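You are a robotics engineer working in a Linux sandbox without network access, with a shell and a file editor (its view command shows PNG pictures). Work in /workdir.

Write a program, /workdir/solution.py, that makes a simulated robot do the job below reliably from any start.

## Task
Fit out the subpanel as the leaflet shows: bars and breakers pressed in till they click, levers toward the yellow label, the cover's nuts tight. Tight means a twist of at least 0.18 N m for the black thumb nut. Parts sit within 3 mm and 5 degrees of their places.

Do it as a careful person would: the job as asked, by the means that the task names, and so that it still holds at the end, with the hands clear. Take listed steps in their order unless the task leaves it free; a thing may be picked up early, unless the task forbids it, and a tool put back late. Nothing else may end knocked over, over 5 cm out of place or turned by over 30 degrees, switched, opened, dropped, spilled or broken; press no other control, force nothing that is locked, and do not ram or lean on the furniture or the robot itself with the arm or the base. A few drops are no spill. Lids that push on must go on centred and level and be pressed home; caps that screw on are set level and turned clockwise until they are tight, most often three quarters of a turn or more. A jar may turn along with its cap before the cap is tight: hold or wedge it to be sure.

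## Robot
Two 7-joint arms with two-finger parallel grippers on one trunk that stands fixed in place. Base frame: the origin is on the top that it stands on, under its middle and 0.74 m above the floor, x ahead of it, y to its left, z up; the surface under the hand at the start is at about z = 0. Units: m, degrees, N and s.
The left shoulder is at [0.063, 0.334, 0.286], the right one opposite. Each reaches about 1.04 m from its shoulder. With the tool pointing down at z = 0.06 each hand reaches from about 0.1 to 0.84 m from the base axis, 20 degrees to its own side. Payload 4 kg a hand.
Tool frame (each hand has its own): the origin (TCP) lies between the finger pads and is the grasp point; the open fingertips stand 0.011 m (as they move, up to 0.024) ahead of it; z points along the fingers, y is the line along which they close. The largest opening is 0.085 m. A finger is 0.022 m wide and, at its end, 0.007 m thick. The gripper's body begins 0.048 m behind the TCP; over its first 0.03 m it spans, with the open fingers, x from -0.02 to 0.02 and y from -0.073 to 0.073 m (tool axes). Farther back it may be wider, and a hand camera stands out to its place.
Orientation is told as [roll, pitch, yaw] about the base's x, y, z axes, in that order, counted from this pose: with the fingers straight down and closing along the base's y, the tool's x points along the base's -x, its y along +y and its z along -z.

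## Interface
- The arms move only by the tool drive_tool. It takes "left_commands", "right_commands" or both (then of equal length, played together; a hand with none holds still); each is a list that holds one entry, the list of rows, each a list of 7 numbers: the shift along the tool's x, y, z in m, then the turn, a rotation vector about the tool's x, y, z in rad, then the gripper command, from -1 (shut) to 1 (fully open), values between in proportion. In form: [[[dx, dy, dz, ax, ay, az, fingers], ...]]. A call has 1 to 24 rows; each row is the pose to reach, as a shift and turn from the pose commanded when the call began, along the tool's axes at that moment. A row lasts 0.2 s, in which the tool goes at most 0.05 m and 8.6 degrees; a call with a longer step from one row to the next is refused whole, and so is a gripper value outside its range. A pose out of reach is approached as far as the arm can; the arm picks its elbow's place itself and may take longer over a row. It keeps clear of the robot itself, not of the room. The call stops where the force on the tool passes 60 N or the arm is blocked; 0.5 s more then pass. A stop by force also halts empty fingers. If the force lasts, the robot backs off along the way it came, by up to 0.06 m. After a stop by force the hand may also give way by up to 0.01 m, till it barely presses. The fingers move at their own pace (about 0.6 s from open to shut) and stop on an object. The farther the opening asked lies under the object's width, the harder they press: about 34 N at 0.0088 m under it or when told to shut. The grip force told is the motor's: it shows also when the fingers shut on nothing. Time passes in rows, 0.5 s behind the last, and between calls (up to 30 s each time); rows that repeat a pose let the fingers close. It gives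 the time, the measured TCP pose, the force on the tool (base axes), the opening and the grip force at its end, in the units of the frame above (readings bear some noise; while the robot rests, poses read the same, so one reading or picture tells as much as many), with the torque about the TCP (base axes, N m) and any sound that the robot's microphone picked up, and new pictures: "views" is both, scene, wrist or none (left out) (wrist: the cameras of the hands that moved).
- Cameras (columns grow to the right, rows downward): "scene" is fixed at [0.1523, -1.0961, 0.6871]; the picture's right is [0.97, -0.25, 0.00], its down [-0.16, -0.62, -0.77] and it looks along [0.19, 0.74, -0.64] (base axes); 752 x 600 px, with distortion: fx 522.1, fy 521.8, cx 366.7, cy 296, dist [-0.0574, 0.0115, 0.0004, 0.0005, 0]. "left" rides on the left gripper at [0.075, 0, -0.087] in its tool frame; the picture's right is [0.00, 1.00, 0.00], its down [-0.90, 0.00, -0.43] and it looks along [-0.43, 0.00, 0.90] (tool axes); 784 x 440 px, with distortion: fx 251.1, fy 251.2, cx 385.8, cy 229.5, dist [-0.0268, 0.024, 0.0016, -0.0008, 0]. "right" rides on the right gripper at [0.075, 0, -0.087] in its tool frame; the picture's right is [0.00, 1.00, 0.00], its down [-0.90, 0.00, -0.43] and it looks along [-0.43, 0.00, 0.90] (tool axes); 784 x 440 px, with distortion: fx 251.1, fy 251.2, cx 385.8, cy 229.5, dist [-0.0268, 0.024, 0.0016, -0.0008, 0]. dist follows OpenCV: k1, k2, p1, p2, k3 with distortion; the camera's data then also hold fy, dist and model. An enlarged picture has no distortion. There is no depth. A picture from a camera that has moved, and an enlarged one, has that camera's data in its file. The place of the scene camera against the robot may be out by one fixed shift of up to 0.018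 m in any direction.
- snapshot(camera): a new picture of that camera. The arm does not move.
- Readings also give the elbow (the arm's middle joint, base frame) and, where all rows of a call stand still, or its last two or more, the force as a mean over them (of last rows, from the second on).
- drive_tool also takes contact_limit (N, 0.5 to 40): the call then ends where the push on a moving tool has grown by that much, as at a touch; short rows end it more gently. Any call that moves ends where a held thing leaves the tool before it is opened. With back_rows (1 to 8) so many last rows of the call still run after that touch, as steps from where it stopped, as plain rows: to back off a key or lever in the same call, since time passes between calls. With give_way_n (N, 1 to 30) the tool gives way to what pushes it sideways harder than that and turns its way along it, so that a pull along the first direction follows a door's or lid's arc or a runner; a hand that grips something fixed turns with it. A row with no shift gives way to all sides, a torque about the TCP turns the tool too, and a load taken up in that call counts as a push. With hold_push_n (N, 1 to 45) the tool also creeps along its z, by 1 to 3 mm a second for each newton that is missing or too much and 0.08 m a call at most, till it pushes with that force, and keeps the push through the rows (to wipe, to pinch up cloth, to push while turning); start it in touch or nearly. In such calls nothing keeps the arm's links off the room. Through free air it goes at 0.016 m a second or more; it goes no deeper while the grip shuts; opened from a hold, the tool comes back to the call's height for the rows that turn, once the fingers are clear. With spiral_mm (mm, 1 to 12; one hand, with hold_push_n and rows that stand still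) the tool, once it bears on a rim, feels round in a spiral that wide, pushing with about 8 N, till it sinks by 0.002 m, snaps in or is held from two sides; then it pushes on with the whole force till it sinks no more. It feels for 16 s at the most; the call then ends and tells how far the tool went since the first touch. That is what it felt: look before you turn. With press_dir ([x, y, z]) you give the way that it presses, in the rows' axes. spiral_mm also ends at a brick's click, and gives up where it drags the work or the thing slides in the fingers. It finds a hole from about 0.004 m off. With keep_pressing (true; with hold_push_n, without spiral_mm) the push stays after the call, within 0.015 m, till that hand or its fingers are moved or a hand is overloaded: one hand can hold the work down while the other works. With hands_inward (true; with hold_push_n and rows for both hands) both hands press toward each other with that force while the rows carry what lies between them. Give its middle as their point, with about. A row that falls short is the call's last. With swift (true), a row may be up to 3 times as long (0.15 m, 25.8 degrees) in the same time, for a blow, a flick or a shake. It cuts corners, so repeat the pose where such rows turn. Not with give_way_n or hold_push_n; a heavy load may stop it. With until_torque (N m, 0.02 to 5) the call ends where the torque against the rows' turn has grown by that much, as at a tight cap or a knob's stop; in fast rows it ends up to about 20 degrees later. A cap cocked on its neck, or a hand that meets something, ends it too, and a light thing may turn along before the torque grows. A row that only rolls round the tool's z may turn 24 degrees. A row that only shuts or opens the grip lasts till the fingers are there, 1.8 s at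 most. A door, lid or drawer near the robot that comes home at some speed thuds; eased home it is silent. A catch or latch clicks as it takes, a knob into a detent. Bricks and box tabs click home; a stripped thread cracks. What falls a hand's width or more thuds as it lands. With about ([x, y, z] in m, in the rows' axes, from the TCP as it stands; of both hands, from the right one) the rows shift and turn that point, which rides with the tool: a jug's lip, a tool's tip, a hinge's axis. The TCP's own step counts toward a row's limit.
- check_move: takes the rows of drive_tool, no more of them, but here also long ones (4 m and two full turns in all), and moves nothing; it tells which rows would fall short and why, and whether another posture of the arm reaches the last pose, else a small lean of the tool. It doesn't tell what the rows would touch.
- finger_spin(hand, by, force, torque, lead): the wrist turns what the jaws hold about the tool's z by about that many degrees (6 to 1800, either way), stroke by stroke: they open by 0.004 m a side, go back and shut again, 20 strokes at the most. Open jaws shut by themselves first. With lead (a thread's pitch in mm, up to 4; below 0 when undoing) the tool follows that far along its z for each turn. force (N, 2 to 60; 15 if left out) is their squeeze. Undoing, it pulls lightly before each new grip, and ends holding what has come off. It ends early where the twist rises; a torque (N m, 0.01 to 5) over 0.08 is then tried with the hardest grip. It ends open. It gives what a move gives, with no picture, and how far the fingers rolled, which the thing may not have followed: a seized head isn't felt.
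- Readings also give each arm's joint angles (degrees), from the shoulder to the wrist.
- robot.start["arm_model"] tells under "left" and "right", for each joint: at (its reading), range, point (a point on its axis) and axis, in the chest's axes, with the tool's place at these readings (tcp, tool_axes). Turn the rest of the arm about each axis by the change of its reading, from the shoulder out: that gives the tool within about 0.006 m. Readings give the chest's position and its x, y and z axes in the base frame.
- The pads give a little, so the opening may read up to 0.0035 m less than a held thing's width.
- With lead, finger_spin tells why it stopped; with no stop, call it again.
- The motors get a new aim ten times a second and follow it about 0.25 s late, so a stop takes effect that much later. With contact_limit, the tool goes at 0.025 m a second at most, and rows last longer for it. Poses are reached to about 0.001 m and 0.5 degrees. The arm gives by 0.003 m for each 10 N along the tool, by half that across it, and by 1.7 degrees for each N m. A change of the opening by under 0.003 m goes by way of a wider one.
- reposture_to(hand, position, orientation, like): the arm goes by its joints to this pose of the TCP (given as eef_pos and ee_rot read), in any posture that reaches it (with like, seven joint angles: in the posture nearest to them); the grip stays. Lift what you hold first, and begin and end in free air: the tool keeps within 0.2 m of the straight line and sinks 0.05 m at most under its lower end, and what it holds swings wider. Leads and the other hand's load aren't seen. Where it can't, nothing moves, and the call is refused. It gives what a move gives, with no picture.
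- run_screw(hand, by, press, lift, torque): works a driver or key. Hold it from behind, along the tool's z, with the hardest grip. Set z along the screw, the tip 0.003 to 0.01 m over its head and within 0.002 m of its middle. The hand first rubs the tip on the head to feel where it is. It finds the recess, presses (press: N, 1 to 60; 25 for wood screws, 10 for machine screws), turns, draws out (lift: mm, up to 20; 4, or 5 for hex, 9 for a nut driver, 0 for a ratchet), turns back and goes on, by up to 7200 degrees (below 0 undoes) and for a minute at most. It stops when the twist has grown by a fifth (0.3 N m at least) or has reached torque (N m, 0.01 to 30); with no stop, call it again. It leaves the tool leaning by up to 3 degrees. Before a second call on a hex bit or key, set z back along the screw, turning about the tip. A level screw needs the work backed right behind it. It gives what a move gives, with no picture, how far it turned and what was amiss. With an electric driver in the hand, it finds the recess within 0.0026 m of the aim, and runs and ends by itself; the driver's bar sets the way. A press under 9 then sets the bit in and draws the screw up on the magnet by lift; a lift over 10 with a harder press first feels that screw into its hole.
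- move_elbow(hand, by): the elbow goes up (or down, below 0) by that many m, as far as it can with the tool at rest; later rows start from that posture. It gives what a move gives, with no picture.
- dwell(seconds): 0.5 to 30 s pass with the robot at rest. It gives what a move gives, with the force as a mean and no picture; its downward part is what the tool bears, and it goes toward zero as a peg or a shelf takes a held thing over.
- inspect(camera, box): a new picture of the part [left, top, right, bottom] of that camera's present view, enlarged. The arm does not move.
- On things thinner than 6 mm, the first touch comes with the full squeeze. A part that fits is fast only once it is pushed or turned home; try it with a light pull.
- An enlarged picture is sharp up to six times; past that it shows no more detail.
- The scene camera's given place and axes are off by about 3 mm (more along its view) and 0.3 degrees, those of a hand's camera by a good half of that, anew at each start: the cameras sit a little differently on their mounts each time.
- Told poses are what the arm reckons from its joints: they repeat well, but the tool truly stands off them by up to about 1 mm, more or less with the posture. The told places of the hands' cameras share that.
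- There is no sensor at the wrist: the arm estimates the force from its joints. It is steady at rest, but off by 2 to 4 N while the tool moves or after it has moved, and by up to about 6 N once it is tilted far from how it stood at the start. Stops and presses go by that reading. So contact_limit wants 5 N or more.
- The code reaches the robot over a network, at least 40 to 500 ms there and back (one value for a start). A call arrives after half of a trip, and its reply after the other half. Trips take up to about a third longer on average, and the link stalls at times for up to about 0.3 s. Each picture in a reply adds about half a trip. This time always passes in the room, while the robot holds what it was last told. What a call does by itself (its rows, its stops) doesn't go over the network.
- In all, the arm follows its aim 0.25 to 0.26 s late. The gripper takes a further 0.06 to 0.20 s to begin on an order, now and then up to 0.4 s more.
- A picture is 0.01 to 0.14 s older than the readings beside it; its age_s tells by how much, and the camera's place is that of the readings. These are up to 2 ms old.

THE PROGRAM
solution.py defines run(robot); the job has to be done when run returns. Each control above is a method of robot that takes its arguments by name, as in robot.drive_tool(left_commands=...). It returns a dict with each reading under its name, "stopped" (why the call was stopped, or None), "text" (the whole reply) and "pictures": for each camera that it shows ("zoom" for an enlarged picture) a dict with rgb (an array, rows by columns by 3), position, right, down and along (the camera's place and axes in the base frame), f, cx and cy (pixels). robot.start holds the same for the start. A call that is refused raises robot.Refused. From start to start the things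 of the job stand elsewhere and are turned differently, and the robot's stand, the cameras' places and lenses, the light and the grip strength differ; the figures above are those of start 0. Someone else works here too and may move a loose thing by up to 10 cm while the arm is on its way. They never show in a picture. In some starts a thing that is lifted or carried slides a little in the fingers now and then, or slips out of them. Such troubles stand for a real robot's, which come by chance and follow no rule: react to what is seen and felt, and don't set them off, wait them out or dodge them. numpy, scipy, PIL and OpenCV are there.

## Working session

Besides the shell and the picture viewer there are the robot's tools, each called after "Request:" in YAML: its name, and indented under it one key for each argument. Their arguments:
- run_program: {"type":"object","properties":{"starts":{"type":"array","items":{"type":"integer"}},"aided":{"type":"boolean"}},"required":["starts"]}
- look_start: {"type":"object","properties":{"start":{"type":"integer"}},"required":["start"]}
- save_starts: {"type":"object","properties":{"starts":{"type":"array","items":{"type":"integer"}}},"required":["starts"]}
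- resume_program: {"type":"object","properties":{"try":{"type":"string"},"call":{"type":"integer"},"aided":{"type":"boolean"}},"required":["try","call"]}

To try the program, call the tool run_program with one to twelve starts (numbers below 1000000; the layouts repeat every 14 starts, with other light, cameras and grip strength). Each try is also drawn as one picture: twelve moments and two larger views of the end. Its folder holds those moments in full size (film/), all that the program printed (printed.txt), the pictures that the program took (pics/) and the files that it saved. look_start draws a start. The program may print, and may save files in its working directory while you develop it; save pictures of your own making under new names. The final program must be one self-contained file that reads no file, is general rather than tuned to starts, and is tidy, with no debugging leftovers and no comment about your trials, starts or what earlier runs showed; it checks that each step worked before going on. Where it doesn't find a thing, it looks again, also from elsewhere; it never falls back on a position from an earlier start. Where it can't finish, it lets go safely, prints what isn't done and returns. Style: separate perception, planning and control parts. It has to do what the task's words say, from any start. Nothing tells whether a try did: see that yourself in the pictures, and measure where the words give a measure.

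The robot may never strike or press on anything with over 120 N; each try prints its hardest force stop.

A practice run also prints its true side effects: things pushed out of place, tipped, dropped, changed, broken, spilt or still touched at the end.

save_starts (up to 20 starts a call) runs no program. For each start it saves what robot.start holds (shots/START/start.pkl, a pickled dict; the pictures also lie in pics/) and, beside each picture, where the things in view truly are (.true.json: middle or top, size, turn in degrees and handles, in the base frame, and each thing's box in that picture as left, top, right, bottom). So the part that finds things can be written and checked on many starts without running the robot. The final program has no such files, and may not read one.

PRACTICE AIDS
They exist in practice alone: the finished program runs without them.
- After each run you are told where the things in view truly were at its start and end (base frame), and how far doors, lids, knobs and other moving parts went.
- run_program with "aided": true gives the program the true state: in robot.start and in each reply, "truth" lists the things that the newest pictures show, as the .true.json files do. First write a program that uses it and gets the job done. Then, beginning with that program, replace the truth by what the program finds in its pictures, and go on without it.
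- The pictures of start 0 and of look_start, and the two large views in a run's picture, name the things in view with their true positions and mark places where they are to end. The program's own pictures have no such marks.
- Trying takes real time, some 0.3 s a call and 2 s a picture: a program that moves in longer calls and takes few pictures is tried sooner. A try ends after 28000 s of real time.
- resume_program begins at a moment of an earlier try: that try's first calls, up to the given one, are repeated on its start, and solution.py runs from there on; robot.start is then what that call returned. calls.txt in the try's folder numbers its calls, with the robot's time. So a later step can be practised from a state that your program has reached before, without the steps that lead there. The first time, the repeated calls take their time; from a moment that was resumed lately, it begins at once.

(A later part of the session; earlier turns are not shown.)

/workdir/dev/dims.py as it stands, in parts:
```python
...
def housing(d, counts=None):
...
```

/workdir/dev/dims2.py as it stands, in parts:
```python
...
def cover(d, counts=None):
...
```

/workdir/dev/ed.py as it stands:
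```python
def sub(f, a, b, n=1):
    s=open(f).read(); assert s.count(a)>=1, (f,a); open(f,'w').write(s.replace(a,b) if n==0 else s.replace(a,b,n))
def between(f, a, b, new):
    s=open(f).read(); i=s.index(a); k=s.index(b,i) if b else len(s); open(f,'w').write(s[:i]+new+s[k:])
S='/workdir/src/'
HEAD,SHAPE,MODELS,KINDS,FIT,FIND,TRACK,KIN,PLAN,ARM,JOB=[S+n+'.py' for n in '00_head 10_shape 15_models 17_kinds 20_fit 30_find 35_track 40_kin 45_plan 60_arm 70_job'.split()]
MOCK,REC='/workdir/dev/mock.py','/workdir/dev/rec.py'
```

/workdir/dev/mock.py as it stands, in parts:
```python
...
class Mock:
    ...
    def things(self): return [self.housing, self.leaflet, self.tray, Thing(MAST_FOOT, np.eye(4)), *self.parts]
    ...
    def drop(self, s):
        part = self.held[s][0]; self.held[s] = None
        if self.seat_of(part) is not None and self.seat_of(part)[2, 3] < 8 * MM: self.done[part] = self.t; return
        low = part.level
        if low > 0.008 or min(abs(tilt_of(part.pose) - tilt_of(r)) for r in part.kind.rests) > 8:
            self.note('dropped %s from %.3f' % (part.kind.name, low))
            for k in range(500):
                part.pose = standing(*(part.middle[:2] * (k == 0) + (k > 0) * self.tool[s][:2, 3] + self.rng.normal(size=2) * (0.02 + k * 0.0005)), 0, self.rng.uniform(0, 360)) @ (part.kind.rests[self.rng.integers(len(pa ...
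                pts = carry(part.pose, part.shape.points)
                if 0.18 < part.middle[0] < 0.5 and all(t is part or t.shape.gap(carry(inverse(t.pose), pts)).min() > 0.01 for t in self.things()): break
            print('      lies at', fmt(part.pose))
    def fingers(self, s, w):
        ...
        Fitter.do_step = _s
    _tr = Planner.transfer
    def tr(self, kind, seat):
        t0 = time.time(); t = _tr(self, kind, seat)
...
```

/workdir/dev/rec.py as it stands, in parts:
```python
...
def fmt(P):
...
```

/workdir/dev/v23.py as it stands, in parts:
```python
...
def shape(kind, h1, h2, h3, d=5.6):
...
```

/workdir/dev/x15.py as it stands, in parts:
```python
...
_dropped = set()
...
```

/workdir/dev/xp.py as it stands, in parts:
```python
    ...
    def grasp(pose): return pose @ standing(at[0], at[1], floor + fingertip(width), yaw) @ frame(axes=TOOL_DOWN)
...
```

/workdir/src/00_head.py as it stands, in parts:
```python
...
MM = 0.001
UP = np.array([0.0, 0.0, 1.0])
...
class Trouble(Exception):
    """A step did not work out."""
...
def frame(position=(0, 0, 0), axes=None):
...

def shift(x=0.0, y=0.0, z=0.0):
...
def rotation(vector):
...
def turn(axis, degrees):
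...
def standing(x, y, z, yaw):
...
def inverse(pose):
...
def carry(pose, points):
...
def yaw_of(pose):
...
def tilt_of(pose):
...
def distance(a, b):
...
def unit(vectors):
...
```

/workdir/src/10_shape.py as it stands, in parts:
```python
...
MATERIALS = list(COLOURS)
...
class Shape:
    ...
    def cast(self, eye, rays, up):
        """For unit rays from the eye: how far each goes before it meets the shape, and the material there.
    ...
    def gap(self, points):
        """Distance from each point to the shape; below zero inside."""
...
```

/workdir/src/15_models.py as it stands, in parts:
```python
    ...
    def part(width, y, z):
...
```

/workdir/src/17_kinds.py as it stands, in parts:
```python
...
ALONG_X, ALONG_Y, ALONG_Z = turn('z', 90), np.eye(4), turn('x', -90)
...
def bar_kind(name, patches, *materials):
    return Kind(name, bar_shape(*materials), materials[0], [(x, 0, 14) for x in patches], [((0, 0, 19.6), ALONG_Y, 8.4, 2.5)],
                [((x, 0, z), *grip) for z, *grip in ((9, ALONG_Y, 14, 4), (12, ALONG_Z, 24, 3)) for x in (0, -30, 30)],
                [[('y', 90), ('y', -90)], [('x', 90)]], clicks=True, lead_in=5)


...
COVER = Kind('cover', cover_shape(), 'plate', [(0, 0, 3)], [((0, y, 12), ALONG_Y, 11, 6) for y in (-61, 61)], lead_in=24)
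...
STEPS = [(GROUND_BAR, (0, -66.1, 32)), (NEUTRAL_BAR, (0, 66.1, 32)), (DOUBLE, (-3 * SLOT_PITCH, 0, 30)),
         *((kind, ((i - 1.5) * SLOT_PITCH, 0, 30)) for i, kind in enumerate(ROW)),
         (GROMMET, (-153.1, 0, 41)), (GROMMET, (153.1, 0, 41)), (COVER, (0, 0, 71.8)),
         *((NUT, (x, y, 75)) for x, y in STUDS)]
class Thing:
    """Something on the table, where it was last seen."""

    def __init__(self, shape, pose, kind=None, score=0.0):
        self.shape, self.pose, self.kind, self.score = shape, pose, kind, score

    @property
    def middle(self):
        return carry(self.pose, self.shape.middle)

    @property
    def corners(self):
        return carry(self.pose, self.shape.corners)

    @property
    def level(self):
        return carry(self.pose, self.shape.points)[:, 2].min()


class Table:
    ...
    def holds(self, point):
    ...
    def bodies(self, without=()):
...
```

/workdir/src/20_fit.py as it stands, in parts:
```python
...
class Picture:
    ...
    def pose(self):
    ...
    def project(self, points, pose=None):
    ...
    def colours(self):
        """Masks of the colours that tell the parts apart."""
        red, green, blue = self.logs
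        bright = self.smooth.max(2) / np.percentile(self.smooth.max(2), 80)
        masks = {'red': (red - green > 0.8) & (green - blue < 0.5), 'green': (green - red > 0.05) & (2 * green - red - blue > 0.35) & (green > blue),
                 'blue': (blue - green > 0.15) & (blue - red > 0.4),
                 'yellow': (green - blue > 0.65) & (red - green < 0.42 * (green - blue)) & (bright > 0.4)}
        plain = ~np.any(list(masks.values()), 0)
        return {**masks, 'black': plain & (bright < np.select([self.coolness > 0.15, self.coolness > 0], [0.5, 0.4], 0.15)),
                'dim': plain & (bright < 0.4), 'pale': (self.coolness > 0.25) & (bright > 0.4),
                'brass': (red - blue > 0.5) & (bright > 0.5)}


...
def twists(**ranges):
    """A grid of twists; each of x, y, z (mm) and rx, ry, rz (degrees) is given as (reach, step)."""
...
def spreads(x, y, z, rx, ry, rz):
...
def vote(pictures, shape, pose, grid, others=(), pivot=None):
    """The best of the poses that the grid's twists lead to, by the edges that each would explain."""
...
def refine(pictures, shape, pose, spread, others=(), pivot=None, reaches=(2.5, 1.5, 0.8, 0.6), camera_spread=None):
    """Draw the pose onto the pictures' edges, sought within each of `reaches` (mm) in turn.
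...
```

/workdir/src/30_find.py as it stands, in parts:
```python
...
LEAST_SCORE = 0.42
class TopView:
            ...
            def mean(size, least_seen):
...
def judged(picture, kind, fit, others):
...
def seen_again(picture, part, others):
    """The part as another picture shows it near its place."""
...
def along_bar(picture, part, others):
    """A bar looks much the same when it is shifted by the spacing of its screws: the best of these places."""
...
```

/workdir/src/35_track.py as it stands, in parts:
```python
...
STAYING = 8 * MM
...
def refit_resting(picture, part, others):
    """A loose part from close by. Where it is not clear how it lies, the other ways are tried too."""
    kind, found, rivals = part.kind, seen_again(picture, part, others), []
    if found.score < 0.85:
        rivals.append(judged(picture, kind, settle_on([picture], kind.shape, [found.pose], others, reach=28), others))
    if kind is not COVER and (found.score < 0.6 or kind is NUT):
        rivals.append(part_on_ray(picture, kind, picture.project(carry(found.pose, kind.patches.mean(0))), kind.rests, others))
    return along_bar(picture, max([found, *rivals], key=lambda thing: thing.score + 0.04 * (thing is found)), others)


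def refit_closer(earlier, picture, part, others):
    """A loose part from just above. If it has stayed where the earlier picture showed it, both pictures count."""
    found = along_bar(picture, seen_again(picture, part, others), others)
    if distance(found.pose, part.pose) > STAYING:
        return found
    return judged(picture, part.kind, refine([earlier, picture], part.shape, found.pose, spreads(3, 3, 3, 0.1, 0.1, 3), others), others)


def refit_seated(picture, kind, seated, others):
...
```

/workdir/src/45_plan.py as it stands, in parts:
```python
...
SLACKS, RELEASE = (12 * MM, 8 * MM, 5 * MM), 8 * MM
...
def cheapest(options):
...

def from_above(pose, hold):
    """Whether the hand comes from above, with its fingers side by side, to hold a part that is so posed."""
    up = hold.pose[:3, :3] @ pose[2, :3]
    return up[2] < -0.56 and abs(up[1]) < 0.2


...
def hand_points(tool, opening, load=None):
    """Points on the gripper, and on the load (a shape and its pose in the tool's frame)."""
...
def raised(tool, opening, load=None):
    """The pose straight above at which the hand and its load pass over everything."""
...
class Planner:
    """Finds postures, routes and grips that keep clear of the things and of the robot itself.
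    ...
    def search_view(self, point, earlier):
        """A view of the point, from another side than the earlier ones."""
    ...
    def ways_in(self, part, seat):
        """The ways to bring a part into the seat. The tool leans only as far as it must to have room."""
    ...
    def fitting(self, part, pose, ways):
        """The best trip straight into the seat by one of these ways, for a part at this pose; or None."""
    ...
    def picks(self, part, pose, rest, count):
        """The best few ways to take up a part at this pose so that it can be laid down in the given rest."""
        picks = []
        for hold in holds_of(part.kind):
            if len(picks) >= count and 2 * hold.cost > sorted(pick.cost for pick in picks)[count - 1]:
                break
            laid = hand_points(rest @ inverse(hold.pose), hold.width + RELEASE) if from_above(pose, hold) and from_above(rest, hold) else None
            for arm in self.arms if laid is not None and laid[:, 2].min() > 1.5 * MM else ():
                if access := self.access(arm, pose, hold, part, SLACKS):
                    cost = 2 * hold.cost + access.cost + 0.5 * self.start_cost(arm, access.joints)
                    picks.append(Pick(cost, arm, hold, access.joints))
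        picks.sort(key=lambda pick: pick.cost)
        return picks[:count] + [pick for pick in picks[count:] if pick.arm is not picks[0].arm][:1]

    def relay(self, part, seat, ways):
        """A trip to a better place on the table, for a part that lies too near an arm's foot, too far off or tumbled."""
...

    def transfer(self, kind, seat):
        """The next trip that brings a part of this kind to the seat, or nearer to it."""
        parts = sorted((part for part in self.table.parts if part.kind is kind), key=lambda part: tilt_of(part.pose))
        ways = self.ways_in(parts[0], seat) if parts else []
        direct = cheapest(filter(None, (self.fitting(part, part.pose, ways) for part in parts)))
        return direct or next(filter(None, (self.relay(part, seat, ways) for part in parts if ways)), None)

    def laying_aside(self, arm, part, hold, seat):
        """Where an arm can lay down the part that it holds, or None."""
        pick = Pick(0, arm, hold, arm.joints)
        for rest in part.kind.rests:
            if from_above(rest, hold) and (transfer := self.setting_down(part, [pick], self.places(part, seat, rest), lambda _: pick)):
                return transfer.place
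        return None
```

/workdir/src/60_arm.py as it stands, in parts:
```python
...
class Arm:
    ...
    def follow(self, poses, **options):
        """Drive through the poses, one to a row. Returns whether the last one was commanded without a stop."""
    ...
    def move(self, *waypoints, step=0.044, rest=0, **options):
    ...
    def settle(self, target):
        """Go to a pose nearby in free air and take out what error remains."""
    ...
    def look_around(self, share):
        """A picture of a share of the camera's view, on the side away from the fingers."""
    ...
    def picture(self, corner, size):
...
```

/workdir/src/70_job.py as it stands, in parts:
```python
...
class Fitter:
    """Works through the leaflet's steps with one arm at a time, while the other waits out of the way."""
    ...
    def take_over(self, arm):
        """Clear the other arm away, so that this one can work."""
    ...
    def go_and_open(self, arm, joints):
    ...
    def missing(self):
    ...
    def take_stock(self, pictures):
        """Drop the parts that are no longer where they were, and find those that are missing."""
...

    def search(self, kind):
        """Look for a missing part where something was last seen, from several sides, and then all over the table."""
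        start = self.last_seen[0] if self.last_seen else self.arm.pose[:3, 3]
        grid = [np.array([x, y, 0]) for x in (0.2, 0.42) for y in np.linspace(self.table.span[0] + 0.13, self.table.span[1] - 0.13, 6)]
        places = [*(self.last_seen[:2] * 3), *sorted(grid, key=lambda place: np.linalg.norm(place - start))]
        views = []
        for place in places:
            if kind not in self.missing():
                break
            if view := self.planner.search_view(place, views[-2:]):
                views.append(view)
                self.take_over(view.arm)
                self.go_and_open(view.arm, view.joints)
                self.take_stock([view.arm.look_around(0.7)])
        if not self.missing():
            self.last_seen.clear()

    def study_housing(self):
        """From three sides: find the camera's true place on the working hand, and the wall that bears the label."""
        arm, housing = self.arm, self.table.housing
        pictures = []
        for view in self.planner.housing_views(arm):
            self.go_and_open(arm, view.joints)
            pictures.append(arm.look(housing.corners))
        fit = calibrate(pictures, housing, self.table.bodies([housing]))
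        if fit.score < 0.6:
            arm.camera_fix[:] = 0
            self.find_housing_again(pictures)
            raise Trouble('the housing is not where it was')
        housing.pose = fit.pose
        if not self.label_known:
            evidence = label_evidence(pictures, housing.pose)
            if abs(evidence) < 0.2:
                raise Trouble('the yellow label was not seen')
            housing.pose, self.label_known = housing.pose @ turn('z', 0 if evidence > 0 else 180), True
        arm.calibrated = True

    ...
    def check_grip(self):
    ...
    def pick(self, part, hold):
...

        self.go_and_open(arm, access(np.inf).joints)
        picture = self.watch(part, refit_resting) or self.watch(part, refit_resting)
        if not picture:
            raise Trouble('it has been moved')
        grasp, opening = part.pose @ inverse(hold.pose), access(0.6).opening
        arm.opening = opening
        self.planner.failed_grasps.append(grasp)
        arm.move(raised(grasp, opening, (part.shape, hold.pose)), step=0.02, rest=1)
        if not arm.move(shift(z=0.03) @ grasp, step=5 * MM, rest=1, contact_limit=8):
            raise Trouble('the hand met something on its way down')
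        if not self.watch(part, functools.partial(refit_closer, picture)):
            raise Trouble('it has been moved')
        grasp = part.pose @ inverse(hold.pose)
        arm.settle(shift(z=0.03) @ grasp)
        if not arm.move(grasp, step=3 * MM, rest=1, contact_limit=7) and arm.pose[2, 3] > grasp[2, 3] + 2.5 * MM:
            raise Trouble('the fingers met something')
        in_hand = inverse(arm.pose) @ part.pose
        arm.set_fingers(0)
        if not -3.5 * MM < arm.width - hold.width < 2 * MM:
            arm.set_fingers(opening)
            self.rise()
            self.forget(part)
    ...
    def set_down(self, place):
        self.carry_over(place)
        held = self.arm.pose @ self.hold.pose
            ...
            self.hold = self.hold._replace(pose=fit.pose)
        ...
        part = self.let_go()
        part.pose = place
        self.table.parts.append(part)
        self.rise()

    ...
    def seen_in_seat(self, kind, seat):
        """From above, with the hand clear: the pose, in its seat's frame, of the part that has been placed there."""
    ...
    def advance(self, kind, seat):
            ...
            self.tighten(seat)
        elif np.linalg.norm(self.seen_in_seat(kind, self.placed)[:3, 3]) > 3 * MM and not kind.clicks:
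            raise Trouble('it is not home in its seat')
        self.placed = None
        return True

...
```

```bash
cd /workdir/dev; cp -r ../src /tmp/src_before_fallen; cat > ../src/32_fallen.py <<'E'


# ======================================================================================================================
# Perception: a part that has fallen onto other things and may lie at any slant
# ======================================================================================================================

# The colours by which such a part is sought, each with the other materials that can pass for it.
LOOKALIKES = {'black': (), 'red': (), 'green': (), 'blue': (), 'yellow': ('brass', 'copper'), 'white': ('pale', 'rim', 'plate'),
              'brass': ('table', 'board', 'copper', 'yellow')}
SOUGHT_AS = {'pale': 'white', 'plate': 'black'}
ASKEW_SPREAD = spreads(4, 4, 4, 6, 6, 6)


class Surprises:
    """A map for each colour: 1 where it shows and the known things do not explain it, 0 where they do, -1 where it does not show."""

    def __init__(self, picture, known):
        self.picture, size = picture, tuple(picture.size.tolist())
        pixels = np.stack(np.meshgrid(*(np.arange(0.5, n, 2) for n in size)), -1)
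        depth, material = cast([*known, *picture.hand], picture.eye, picture.rays(pixels))
        self.depth, material = (cv2.resize(v.reshape(pixels.shape[:2]).astype(np.float32), size, interpolation=cv2.INTER_NEAREST)
                                for v in (depth, material))
        explained = [cv2.dilate(np.isin(material, [MATERIALS.index(m) for m in (colour, *alike)]).astype(np.float32), np.ones((5, 5)))
                     for colour, alike in LOOKALIKES.items()]
        self.maps = np.stack([np.where(picture.colours[colour], 1 - mask, -1) for colour, mask in zip(LOOKALIKES, explained)])

    def at(self, points, colours, maps):
        """The maps' values where the points show; zero for those that are hidden or out of the picture."""
        pixels = self.picture.project(points)
        column, row = np.moveaxis(np.clip(pixels + 0.5, 0, self.picture.size - 1).astype(int), -1, 0)
        open_view = np.linalg.norm(points - self.picture.eye, axis=-1) < self.depth[row, column] + 3 * MM
        return maps[colours, row, column] * (open_view & self.picture.holds(pixels))

    def merits(self, skin, axes, origins):
        """For many poses of a part, the sum of the maps over the area that it would cover."""
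        points, normals = origins[:, None] + skin.points @ axes.transpose(0, 2, 1), skin.normals @ axes.transpose(0, 2, 1)
        to_eye = self.picture.eye - points
        area = np.maximum((normals * to_eye).sum(2), 0) / np.linalg.norm(to_eye, axis=2) ** 3
        return (area * self.at(points, skin.colours, self.maps)).sum(1)


Skin = collections.namedtuple('Skin', 'points normals colours')


@functools.cache
def skin_of(shape):
    """Points strewn evenly over those faces of a shape that have one of the colours sought."""
    rng, found = np.random.default_rng(0), []
    colour_of = np.array([list(LOOKALIKES).index(m) if m in LOOKALIKES else -1 for m in ('white' if m == 'pale' else m for m in MATERIALS)])
    for normal in (*np.eye(3), *-np.eye(3)):
        eye = shape.middle + 10 * normal
        rays = unit(shape.middle + rng.uniform(-1, 1, (8000, 3)) * shape.size.max() / 2 - eye)
        depth, material = shape.cast(eye, rays, normal)
        found += [(eye + ray * far, normal, colour_of[m]) for ray, far, m in zip(rays, depth, material) if colour_of[m] >= 0]
    return Skin(*map(np.array, zip(*(found[i] for i in rng.permutation(len(found))[:400]))))


def spots_of(colour, surprises, around):
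    """The few points near a place where the views agree most on an unexplained patch of the colour."""
    steps = np.arange(-0.22, 0.22, 0.005)
    points = np.stack(np.meshgrid(around[0] + steps, around[1] + steps, np.arange(0.01, 0.13, 0.005)), -1).reshape(-1, 3)
    votes = sum(s.at(points, 0, cv2.GaussianBlur(s.maps[colour], (0, 0), s.picture.focal[0] * 0.02)[None]) for s in surprises)
    for _ in range(4):
        best = points[votes.argmax()]
        if votes.max() > 0:
            yield best
        votes[np.linalg.norm(points - best, axis=1) < 0.04] = 0


def poses_by_colour(surprises, kind, poses, count):
    """Let each of the poses climb, by ever smaller random steps, to where the colours fit best. Returns the best few."""
    skin, rng, middle, rows = skin_of(kind.shape), np.random.default_rng(0), kind.shape.middle, np.arange(len(poses))
    axes, centres = np.array([pose[:3, :3] for pose in poses]), np.array([carry(pose, middle) for pose in poses])
    for size in np.geomspace(1, 0.08, 24):
        steps = rng.normal(size=(len(poses), 12, 6)) * size * np.repeat([0.009, min(0.3, 0.015 / kind.shape.radius)], 3)
        steps[:, 0] = 0
        tried = Rotation.from_rotvec(steps[..., 3:].reshape(-1, 3)).as_matrix() @ np.repeat(axes, 12, 0)
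        moved = (centres[:, None] + steps[..., :3]).reshape(-1, 3)
        merits = sum(s.merits(skin, tried, moved - tried @ middle) for s in surprises)
        best = 12 * rows + merits.reshape(-1, 12).argmax(1)
        axes, centres = tried[best], moved[best]
    return [frame(centres[i] - axes[i] @ middle, axes[i]) for i in np.argsort(-merits[best])[:count]]


def fit_askew(pictures, kind, guess, others):
    """A part near the guess, free to shift and turn in every way."""
    step = min(4, math.degrees(0.002 / kind.shape.radius))
    grid = twists(x=(4, 2), y=(4, 2), z=(4, 2), rx=(2 * step, step), ry=(2 * step, step), rz=(2 * step, step))
    fit = refine(pictures, kind.shape, vote(pictures, kind.shape, guess, grid, others).pose, ASKEW_SPREAD, others)
    scores = [judged(picture, kind, fit, others).score for picture in pictures]
    return Thing(kind.shape, fit.pose, kind, float(np.mean(sorted(scores)[-2:])), askew=True)


def askew_at(surprises, kind, spot, others):
    """The best fit of a part that shows its telling colour at this point."""
    skin = skin_of(kind.shape)
    patches = itertools.cycle(skin.points[skin.colours == list(LOOKALIKES).index(SOUGHT_AS.get(kind.mark, kind.mark))])
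    poses = [turn('z', yaw) @ rest for rest in kind.rests for yaw in range(0, 360, 6 * len(kind.rests))]
    poses = poses_by_colour(surprises, kind, [shift(*(spot - carry(pose, next(patches)))) @ pose for pose in poses], 6)
    return max((fit_askew([s.picture for s in surprises], kind, pose, others) for pose in poses), key=lambda thing: thing.score)


def find_fallen(pictures, kind, around, known):
    """The likeliest fit of a part in pictures of a place from several sides, or None."""
    surprises = [Surprises(picture, known) for picture in pictures]
    spots = spots_of(list(LOOKALIKES).index(SOUGHT_AS.get(kind.mark, kind.mark)), surprises, around)
    found = (askew_at(surprises, kind, spot, known) for spot in spots)
    return max((part for part in found if part.score > LEAST_SCORE), key=lambda part: part.score, default=None)
E
python3 - <<'E'
from ed import *
sub(KINDS, "[((0, 0, 19.6), ALONG_Y, 8.4, 2.5)]", "[((0, 0, 19.9), ALONG_Y, 8.4, 2.5)]")
sub(KINDS, '''    """Something on the table, where it was last seen."""

    def __init__(self, shape, pose, kind=None, score=0.0):
        self.shape, self.pose, self.kind, self.score = shape, pose, kind, score
''', '''    """Something on the table, where it was last seen. One that is `askew` need not lie flat, nor on the table itself."""

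    def __init__(self, shape, pose, kind=None, score=0.0, askew=False):
        self.shape, self.pose, self.kind, self.score, self.askew = shape, pose, kind, score, askew
''')
sub(FIT, '''        bright = self.smooth.max(2) / np.percentile(self.smooth.max(2), 80)
''', '''        exposure = np.percentile(self.smooth.max(2), 80)
        bright = self.smooth.max(2) / exposure
''')
sub(FIT, "'brass': (red - blue > 0.5) & (bright > 0.5)}", "'brass': (red - blue > 0.5) & (bright > 0.5), 'white': (self.coolness > 0.25) & (self.smooth[..., 2] > 0.72 * exposure)}")
sub(TRACK, '''    """A loose part from close by. Where it is not clear how it lies, the other ways are tried too."""
''', '''    """A loose part from close by. Where it is not clear how it lies, the other ways are tried too."""
    if part.askew:
        found = fit_askew([picture], part.kind, part.pose, others)
        rival = askew_at([Surprises(picture, others)], part.kind, carry(found.pose, part.kind.patches.mean(0)), others)
        return rival if rival.score > found.score + 0.06 else found
''')
sub(TRACK, '''    found = along_bar(picture, seen_again(picture, part, others), others)
    if distance(found.pose, part.pose) > STAYING:
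        return found
    return judged(picture, part.kind, refine([earlier, picture], part.shape, found.pose, spreads(3, 3, 3, 0.1, 0.1, 3), others), others)
''', '''    found = along_bar(picture, seen_again(picture, part, others), others)
    if distance(found.pose, part.pose) > STAYING:
        return found
    spread = ASKEW_SPREAD if part.askew else spreads(3, 3, 3, 0.1, 0.1, 3)
    return judged(picture, part.kind, refine([earlier, picture], part.shape, found.pose, spread, others), others)
''')
sub(PLAN, '''def from_above(pose, hold):
    """Whether the hand comes from above, with its fingers side by side, to hold a part that is so posed."""
    up = hold.pose[:3, :3] @ pose[2, :3]
    return up[2] < -0.56 and abs(up[1]) < 0.2
''', '''def from_above(pose, hold, askew=False):
    """Whether the hand comes from above, with its fingers about side by side, to hold a part that is so posed."""
    up = hold.pose[:3, :3] @ pose[2, :3]
    return up[2] < -0.56 and abs(up[1]) < (0.72 if askew else 0.2)


def short_of(grasp):
    """The pose from which the hand comes down to a grasp, without a sideways move between the fingers."""
    return shift(*0.03 * unit(UP - grasp[2, 1] * grasp[:3, 1])) @ grasp
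''')
sub(PLAN, "laid = hand_points(rest @ inverse(hold.pose), hold.width + RELEASE) if from_above(pose, hold) and from_above(rest, hold) else None\n            for arm in self.arms if laid is not None and laid[:, 2].min() > 1.5 * MM else ():",
 "serves = from_above(pose, hold, part.askew and pose is part.pose) and from_above(rest, hold)\n            for arm in self.arms if serves and hand_points(rest @ inverse(hold.pose), hold.width + RELEASE)[:, 2].min() > 1.5 * MM else ():")
between(PLAN, "    def transfer(self, kind, seat):", "    def laying_aside", '''    def transfer(self, kind, seat):
        """The next trip that brings a part of this kind to the seat, or nearer to it. One that lies askew may be in the way and goes first."""
        parts = sorted((part for part in self.table.parts if part.kind is kind), key=lambda part: tilt_of(part.pose))
        parts = [part for part in parts if part.askew] or parts
        ways = self.ways_in(parts[0], seat) if parts else []
        direct = cheapest(filter(None, (self.fitting(part, part.pose, ways) for part in parts)))
        return direct or next(filter(None, (self.relay(part, seat, ways) for part in parts if ways)), None)

''')
between(JOB, "    def search(self, kind):", "    def study_housing", '''    def look_at(self, place, earlier):
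        """Take stock in a new picture of a place, from another side than the earlier views. Returns a list of none or one picture."""
        if not (view := self.planner.search_view(place, earlier[-2:])):
            return []
        earlier.append(view)
        self.take_over(view.arm)
        self.go_and_open(view.arm, view.joints)
        pictures = [view.arm.look_around(0.7)]
        self.take_stock(pictures)
        return pictures

    def search_near(self, kind, place):
        """Look for a part around a place from three sides, unless it shows plainly before that."""
        known, views, pictures, doubtful = list(self.table.parts), [], [], []
        for _ in range(3):
            pictures += self.look_at(place, views)
            doubtful += [part for part in self.table.parts if part.kind is kind and part not in known and part.score < 0.75]
            self.table.parts = [part for part in self.table.parts if part not in doubtful]
            if kind not in self.missing():
                return
        fallen = pictures and find_fallen(pictures, kind, place, self.table.bodies())
        self.table.parts += sorted(filter(None, [fallen, *doubtful]), key=lambda part: part.score + 0.05 * (not part.askew))[-1:]

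    def search(self, kind):
        """Look for a missing part where something was last seen, and then all over the table."""
        start, views = self.last_seen[0] if self.last_seen else self.arm.pose[:3, 3], []
        for place in self.last_seen[:2]:
            if kind in self.missing():
                self.search_near(kind, place)
        grid = [np.array([x, y, 0]) for x in (0.2, 0.42) for y in np.linspace(self.table.span[0] + 0.13, self.table.span[1] - 0.13, 6)]
        for place in sorted(grid, key=lambda place: np.linalg.norm(place - start)):
            if kind in self.missing():
                self.look_at(place, views)
        if not self.missing():
            self.last_seen.clear()

''')
sub(JOB, '''        arm.move(raised(grasp, opening, (part.shape, hold.pose)), step=0.02, rest=1)
        if not arm.move(shift(z=0.03) @ grasp, step=5 * MM, rest=1, contact_limit=8):''', '''        arm.move(raised(short_of(grasp), opening, (part.shape, hold.pose)), step=0.02, rest=1)
        if not arm.move(short_of(grasp), step=5 * MM, rest=1, contact_limit=8):''')
sub(JOB, "arm.settle(shift(z=0.03) @ grasp)", "arm.settle(short_of(grasp))")
sub(JOB, "        part.pose = place\n", "        part.pose, part.askew = place, False\n")
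sub(JOB, '''        elif np.linalg.norm(self.seen_in_seat(kind, self.placed)[:3, 3]) > 3 * MM and not kind.clicks:
            raise Trouble('it is not home in its seat')
''', '''        elif np.linalg.norm((offset := self.seen_in_seat(kind, self.placed))[:3, 3]) > 3 * MM and not kind.clicks:
            self.table.parts.append(Thing(kind.shape, self.table.housing.pose @ self.placed @ offset, kind, askew=True))
            self.placed = None
            raise Trouble('it is not home in its seat')
''')
E
grep -h "in seat" ../runs/029*/printed.txt ../runs/030*/printed.txt | awk '{gsub(/\[/,"",$6); d=sqrt($6*$6+$7*$7+$8*$8); if (d>1.5) print $6,$7,$8}' | sort | uniq | head -70 | tr '\n' ';'
```

```text
-0.0 -0.9 5.9;-0.1 -0.1 1.6;-0.2 -0.4 -2.1;-0.2 0.0 -1.5;-0.2 1.1 3.9;-0.3 -0.4 6.7;-0.3 -1.0 6.8;-0.3 0.1 5.3;-0.4 -0.5 -1.5;-0.4 0.9 -1.4;-0.5 -0.2 7.2;-0.5 0.7 5.5;-0.6 -0.1 5.2;-0.6 -0.3 1.5;-0.6 0.4 5.0;-0.8 -0.8 -1.3;-0.9 0.6 6.3;-1.0 0.6 1.2;-1.1 0.2 6.4;-1.1 0.9 0.6;-1.1 1.2 6.6;-1.2 1.3 1.0;0.0 -0.0 -2.5;0.1 -0.3 6.3;0.2 -0.2 5.9;0.2 0.1 1.5;0.2 0.8 1.7;0.2 0.9 7.7;0.3 1.0 4.2;0.4 0.5 5.0;0.4 0.8 -2.1;0.5 -0.2 5.6;0.5 -0.3 4.4;0.5 -0.4 7.0;0.5 -0.7 5.5;0.5 0.6 -1.3;0.5 1.1 5.0;0.6 -0.1 -1.4;0.6 -0.2 -2.1;0.6 1.1 7.9;0.6 1.4 -0.6;0.7 1.2 2.9;0.8 -0.8 6.5;0.9 -0.3 5.1;0.9 -0.8 5.9;1.0 -0.1 -5.5;1.0 0.2 4.7;1.1 -0.0 -5.6;1.1 -0.1 -5.4;1.1 -0.1 -5.5;1.1 -0.2 -5.4;1.1 -0.2 -5.5;1.1 -0.7 9.5;1.1 1.1 -1.2;1.2 -0.8 0.6;1.3 -0.8 3.8;1.4 -0.4 5.8;
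```

```bash
cd /workdir/dev; python3 - <<'E'
from ed import *
sub(PLAN, "part.askew and pose is part.pose", "part.askew")
sub(MOCK, '''            for k in range(500):
''', '''            if np.abs(carry(inverse(self.housing.pose), part.middle)[:2] / (0.16, 0.1)).max() < 1:
                at = part.middle[:2] + self.rng.normal(size=2) * 0.015
                tilt = frame(axes=rotation(self.rng.normal(size=3) * 0.12 * (part.kind is not COVER)))
                rest = part.kind.rests[self.rng.integers(len(part.kind.rests)) if part.kind.lead_in != 5 * MM else self.rng.choice([0, 3, 3])]
                pose = standing(*at, 0, yaw_of(part.pose) + self.rng.normal() * 15) @ tilt @ rest
                for z in np.arange(0.13, -0.02, -0.001):
                    pts = carry(shift(z=z) @ pose, part.shape.points)
                    if pts[:, 2].min() < 0 or any(t is not part and t.shape.gap(carry(inverse(t.pose), pts)).min() < 0.0006 for t in self.things()): break
                    part.pose = shift(z=z) @ pose
                print('      lies in the housing at', fmt(inverse(self.housing.pose) @ part.pose), fmt(part.pose)); return
            for k in range(500):
''')
sub(MOCK, '''    _tr = Planner.transfer
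''', '''    if os.environ.get('DROP'):
        _p0 = Fitter.press; _dropped = set()
        def _p(self, seat):
            if (id(m), len(self.steps)) not in _dropped and str(len(STEPS) - len(self.steps)) in os.environ['DROP'].split(','):
                _dropped.add((id(m), len(self.steps))); self.arm.move(shift(z=0.02) @ self.arm.aim); m.drop(self.arm.side); m.w[self.arm.side] = 0; self.arm.follow([self.arm.aim]); self.check_grip()
            return _p0(self, seat)
        Fitter.press = _p
        _ff = find_fallen
        def ff(*a):
            t0 = time.time(); r = _ff(*a); print('      fallen', r and (fmt(r.pose), round(r.score, 2)), '%.1fs' % (time.time() - t0)); return r
        import lib; lib.find_fallen = ff
    _tr = Planner.transfer
''')
E
(DROP=0,1,2,3,4 N=5 OMP_NUM_THREADS=1 timeout 550 python3 -W ignore mock.py 0 3 2>&1 | head -70 > /tmp/m1.txt) & (DROP=5,8,9,10,11,12,13 OMP_NUM_THREADS=1 timeout 550 python3 -W ignore mock.py 0 1 2>&1 | head -70 > /tmp/m2.txt); wait; cat /tmp/m1.txt /tmp/m2.txt
```

```text
layout 3
    39 green bar ('left', 'seat', 'hold 0 cost 42') 0.5s
    65 green bar ('left', 'seat', 'hold 0 cost 42') 0.1s
   !! t=104 dropped green bar from 0.061
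      lies in the housing at [12.5 -70.9 55.6 | 84.31 14.72 173.50] [274.9 208.7 55.6 | 84.31 14.72 82.50]
green bar: it slipped out of the fingers
      fallen ('[275.2 209.1 55.7 | 84.92 15.51 82.86]', 0.98) 18.4s
   124 green bar ('left', 'relay [158.0 112.7 55.0 | 90.00 90.00 0.00]', 'hold 8 cost 65') 7.0s
   165 green bar ('left', 'relay [347.0 -16.5 0.0 | 0.00 0.00 30.00]', 'hold 14 cost 77') 1.4s
   208 green bar ('left', 'seat', 'hold 0 cost 33') 0.1s
   244 white bar ('left', 'seat', 'hold 0 cost 19') 0.5s
   !! t=278 dropped white bar from 0.061
      lies in the housing at [4.6 84.8 71.0 | 100.24 -8.56 7.73] [430.7 213.9 71.0 | 100.24 -8.56 -83.27]
white bar: it slipped out of the fingers
      fallen ('[430.8 214.2 70.4 | -99.40 8.42 96.98]', 0.97) 16.6s
   297 white bar ('left', 'relay [461.1 444.1 55.0 | 120.00 90.00 0.00]', 'hold 34 cost 114') 7.6s
   336 white bar ('left', 'relay [545.0 478.5 0.0 | 0.00 0.00 -90.00]', 'hold 14 cost 56') 1.8s
   384 white bar ('left', 'seat', 'hold 0 cost 10') 0.1s
   419 green breaker ('left', 'seat', 'hold 0 cost 22') 0.4s
   !! t=451 dropped green breaker from 0.063
      lies in the housing at [-60.4 1.6 48.0 | -9.04 7.40 2.43] [348.6 280.4 48.0 | -9.04 7.40 -88.57]
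green breaker: it slipped out of the fingers
      fallen ('[348.9 280.9 47.7 | -8.92 7.76 -88.40]', 0.99) 22.7s
   474 green breaker ('left', 'seat', 'hold 0 cost 16') 0.1s
   510 red breaker ('left', 'seat', 'hold 0 cost 19') 0.3s
   !! t=543 dropped red breaker from 0.063
      lies in the housing at [-55.9 1.4 107.6 | -176.54 82.06 -179.27] [348.4 275.8 107.6 | -176.54 82.06 89.73]
red breaker: it slipped out of the fingers
      fallen ('[348.4 276.0 107.9 | -178.50 80.48 87.74]', 0.98) 8.9s
   562 red breaker ('left', 'relay [338.0 -16.5 0.0 | 0.00 0.00 180.00]', 'hold 10 cost 48') 2.5s
   602 red breaker ('left', 'seat', 'hold 0 cost 17') 0.1s
   639 yellow breaker ('left', 'seat', 'hold 0 cost 17') 0.3s
   !! t=671 dropped yellow breaker from 0.063
      lies in the housing at [-27.8 4.1 98.0 | 1.03 -4.80 19.43] [350.6 247.8 98.0 | 1.03 -4.80 -71.57]
yellow breaker: it slipped out of the fingers
   !! t=675 reposture: hand on yellow breaker
      fallen ('[350.9 247.6 97.6 | 1.14 -4.99 -71.71]', 0.98) 17.7s
   693 yellow breaker ('left', 'seat', 'hold 0 cost 16') 0.1s
Stopped, as enough. Not done: blue breaker, red breaker, blue breaker, yellow breaker, grommet, grommet, cover, thumb nut, thumb nut.
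== layout 3 done 5 sim 731 calls 388 pics 84 real 229 ['dropped green bar from 0.061', 'dropped white bar from 0.061', 'dropped green breaker from 0.063', 'dropped red breaker from 0.063', 'dropped yellow breaker from 0.063', 'reposture: hand on yellow breaker']
layout 1
    42 green bar ('left', 'seat', 'hold 0 cost 54') 0.6s
    68 green bar ('left', 'seat', 'hold 0 cost 25') 0.1s
   113 white bar ('left', 'seat', 'hold 0 cost 16') 0.5s
   153 green breaker ('left', 'seat', 'hold 0 cost 28') 0.4s
   194 red breaker ('left', 'seat', 'hold 0 cost 17') 0.3s
   237 yellow breaker ('left', 'seat', 'hold 0 cost 15') 0.3s
   279 blue breaker ('left', 'seat', 'hold 0 cost 15') 0.3s
   !! t=318 dropped blue breaker from 0.063
      lies in the housing at [-12.6 16.1 88.0 | -1.34 5.78 -6.32] [352.5 124.5 88.0 | -1.34 5.78 -13.32]
blue breaker: it slipped out of the fingers
   !! t=322 reposture: hand on blue breaker
      fallen ('[352.5 124.6 87.5 | -1.25 5.80 -13.33]', 0.99) 17.7s
   341 blue breaker ('left', 'seat', 'hold 0 cost 9') 0.1s
   374 red breaker ('left', 'seat', 'hold 0 cost 18') 0.1s
   422 blue breaker ('right', 'seat', 'hold 0 cost 46') 0.1s
   454 blue breaker ('right', 'seat', 'hold 0 cost 12') 0.1s
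   491 yellow breaker ('left', 'seat', 'hold 0 cost 32') 0.1s
   !! t=542 dropped yellow breaker from 0.063
      lies in the housing at [34.7 6.6 108.1 | 10.32 80.92 19.24] [398.3 109.3 108.1 | 10.32 80.92 12.24]
yellow breaker: it slipped out of the fingers
      fallen ('[398.2 109.4 107.5 | 12.59 80.94 14.46]', 0.99) 17.4s
   560 yellow breaker ('left', 'relay [446.0 -73.5 0.0 | 0.00 0.00 60.00]', 'hold 8 cost 38') 2.3s
yellow breaker: the fingers did not close on it as they should
      fallen ('[398.2 109.3 107.5 | 10.78 80.98 12.69]', 0.99) 17.4s
   595 yellow breaker ('left', 'relay [446.0 -73.5 0.0 | 0.00 0.00 60.00]', 'hold 8 cost 38') 2.5s
yellow breaker: the fingers did not close on it as they should
      fallen ('[398.2 109.4 107.5 | 11.18 81.03 13.09]', 0.99) 19.5s
   630 yellow breaker ('left', 'relay [446.0 -73.5 0.0 | 0.00 0.00 -90.00]', 'hold 16 cost 52') 3.1s
   667 yellow breaker ('left', 'seat', 'hold 0 cost 12') 0.2s
   707 grommet ('left', 'seat', 'hold 0 cost 32') 0.2s
   !! t=739 dropped grommet from 0.096
      lies in the housing at [-138.4 -11.7 102.8 | 179.98 -7.16 -31.02] [224.2 112.3 102.8 | 179.98 -7.16 -38.02]
grommet: it slipped out of the fingers
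      fallen ('[224.2 112.3 102.1 | 179.99 7.27 141.94]', 0.98) 15.5s
   762 grommet ('left', 'relay [287.0 -64.5 8.3 | -0.00 90.00 0.00]', 'hold 32 cost 133') 27.8s
   801 grommet ('left', 'seat', 'hold 0 cost 40') 0.1s
   846 grommet ('left', 'relay [419.0 -73.5 0.0 | 0.00 0.00 0.00]', 'hold 18 cost 62') 3.9s
   891 grommet ('left', 'seat', 'hold 0 cost 7') 0.2s
      lies in the housing at [153.2 0.1 72.0 | 2.12 -10.33 172.46] [515.1 88.4 72.0 | 2.12 -10.33 165.46]
grommet: it slipped out of the fingers
      fallen ('[515.1 88.4 71.1 | 2.39 -10.31 165.36]', 0.98) 12.2s
   940 grommet ('left', 'seat', 'hold 0 cost 3') 0.2s
   973 cover ('left', 'seat', 'hold 0 cost 10') 0.5s
   !! t=1004 dropped cover from 0.120
      lies in the housing at [19.2 -6.5 96.0 | 0.00 0.00 13.85] [381.3 98.2 96.0 | 0.00 0.00 6.85]
cover: it slipped out of the fingers
      fallen ('[381.3 98.2 95.6 | 0.01 0.00 6.85]', 0.99) 60.9s
  1022 cover ('left', 'seat', 'hold 0 cost 3') 0.3s
  1051 thumb nut ('left', 'seat', 'hold 0 cost 9') 1.2s
   !! t=1084 dropped thumb nut from 0.112
      lies in the housing at [-144.2 -71.1 110.2 | -177.86 -16.14 135.27] [211.2 54.0 110.2 | -177.86 -16.14 128.27]
thumb nut: it slipped out of the fingers
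      fallen ('[211.2 54.1 109.5 | -172.08 -14.15 106.45]', 0.97) 18.6s
  1106 thumb nut ('left', 'relay [230.0 -55.5 21.0 | 180.00 0.00 90.00]', 'hold 34 cost 165') 11.6s
  1138 thumb nut ('left', 'seat', 'hold 0 cost 20') 0.9s
  1295 thumb nut ('left', 'relay [500.0 279.0 13.1 | 90.00 90.00 0.00]', 'hold 34 cost 128') 47.6s
  1339 thumb nut ('left', 'relay [504.1 261.4 5.4 | 0.00 51.00 120.00]', 'hold 14 cost 54') 17.9s
  1385 thumb nut ('left', 'relay [500.0 268.5 0.0 | 0.00 0.00 90.00]', 'hold 2 cost 23') 6.7s
  1430 thumb nut ('left', 'seat', 'hold 0 cost 5') 1.6s
```

```bash
cd /workdir; ls; wc -l src/*.py; ls dev; cat dev/build.py; cat dev/tf.sh
```

```text
dev
pics
runs
shots
solution.py
src
start0
   100 src/00_head.py
   118 src/10_shape.py
   107 src/15_models.py
   108 src/17_kinds.py
   230 src/20_fit.py
   270 src/30_find.py
   108 src/32_fallen.py
    87 src/35_track.py
    72 src/40_kin.py
   381 src/45_plan.py
   149 src/60_arm.py
   467 src/70_job.py
  2197 total
base.py
build.py
crops.py
dims.py
dims2.py
dims3.py
dims4.py
dims5.py
ed.py
held.py
held2.py
held3.py
held4.py
lib.py
mock.py
mont.py
rec.py
resume.py
t_find.py
t_plan.py
tf.sh
tri.py
v1.py
v10.py
v11.py
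v12.py
v13.py
v14.py
v15.py
v16.py
v17.py
v2.py
v20.py
v21.py
v22.py
v23.py
v24.py
v3.py
v4.py
v5.py
v6.py
v7.py
v8.py
v9.py
x1.py
x10.py
x11.py
x12.py
x13.py
x14.py
x15.py
x2.py
x3.py
x4.py
x5.py
x6.py
x7.py
x8.py
x9.py
x_survey.py
xn.py
xp.py
xs.py
import sys, glob
def source(extra=()):
    return ''.join(open(f).read() for f in sorted(glob.glob('/workdir/src/*.py')) + ['/workdir/dev/%s.py' % e for e in extra])
if __name__ == '__main__':
    open('/workdir/solution.py', 'w').write(source(sys.argv[1:]))
    compile(source(sys.argv[1:]), 'solution.py', 'exec')
export OMP_NUM_THREADS=1
python3 dev/t_find.py 0 1 2 3 4 5 6 > /tmp/f1.txt 2>&1 &
python3 dev/t_find.py 7 8 9 10 11 12 13 > /tmp/f2.txt 2>&1
wait; cat /tmp/f1.txt /tmp/f2.txt
```

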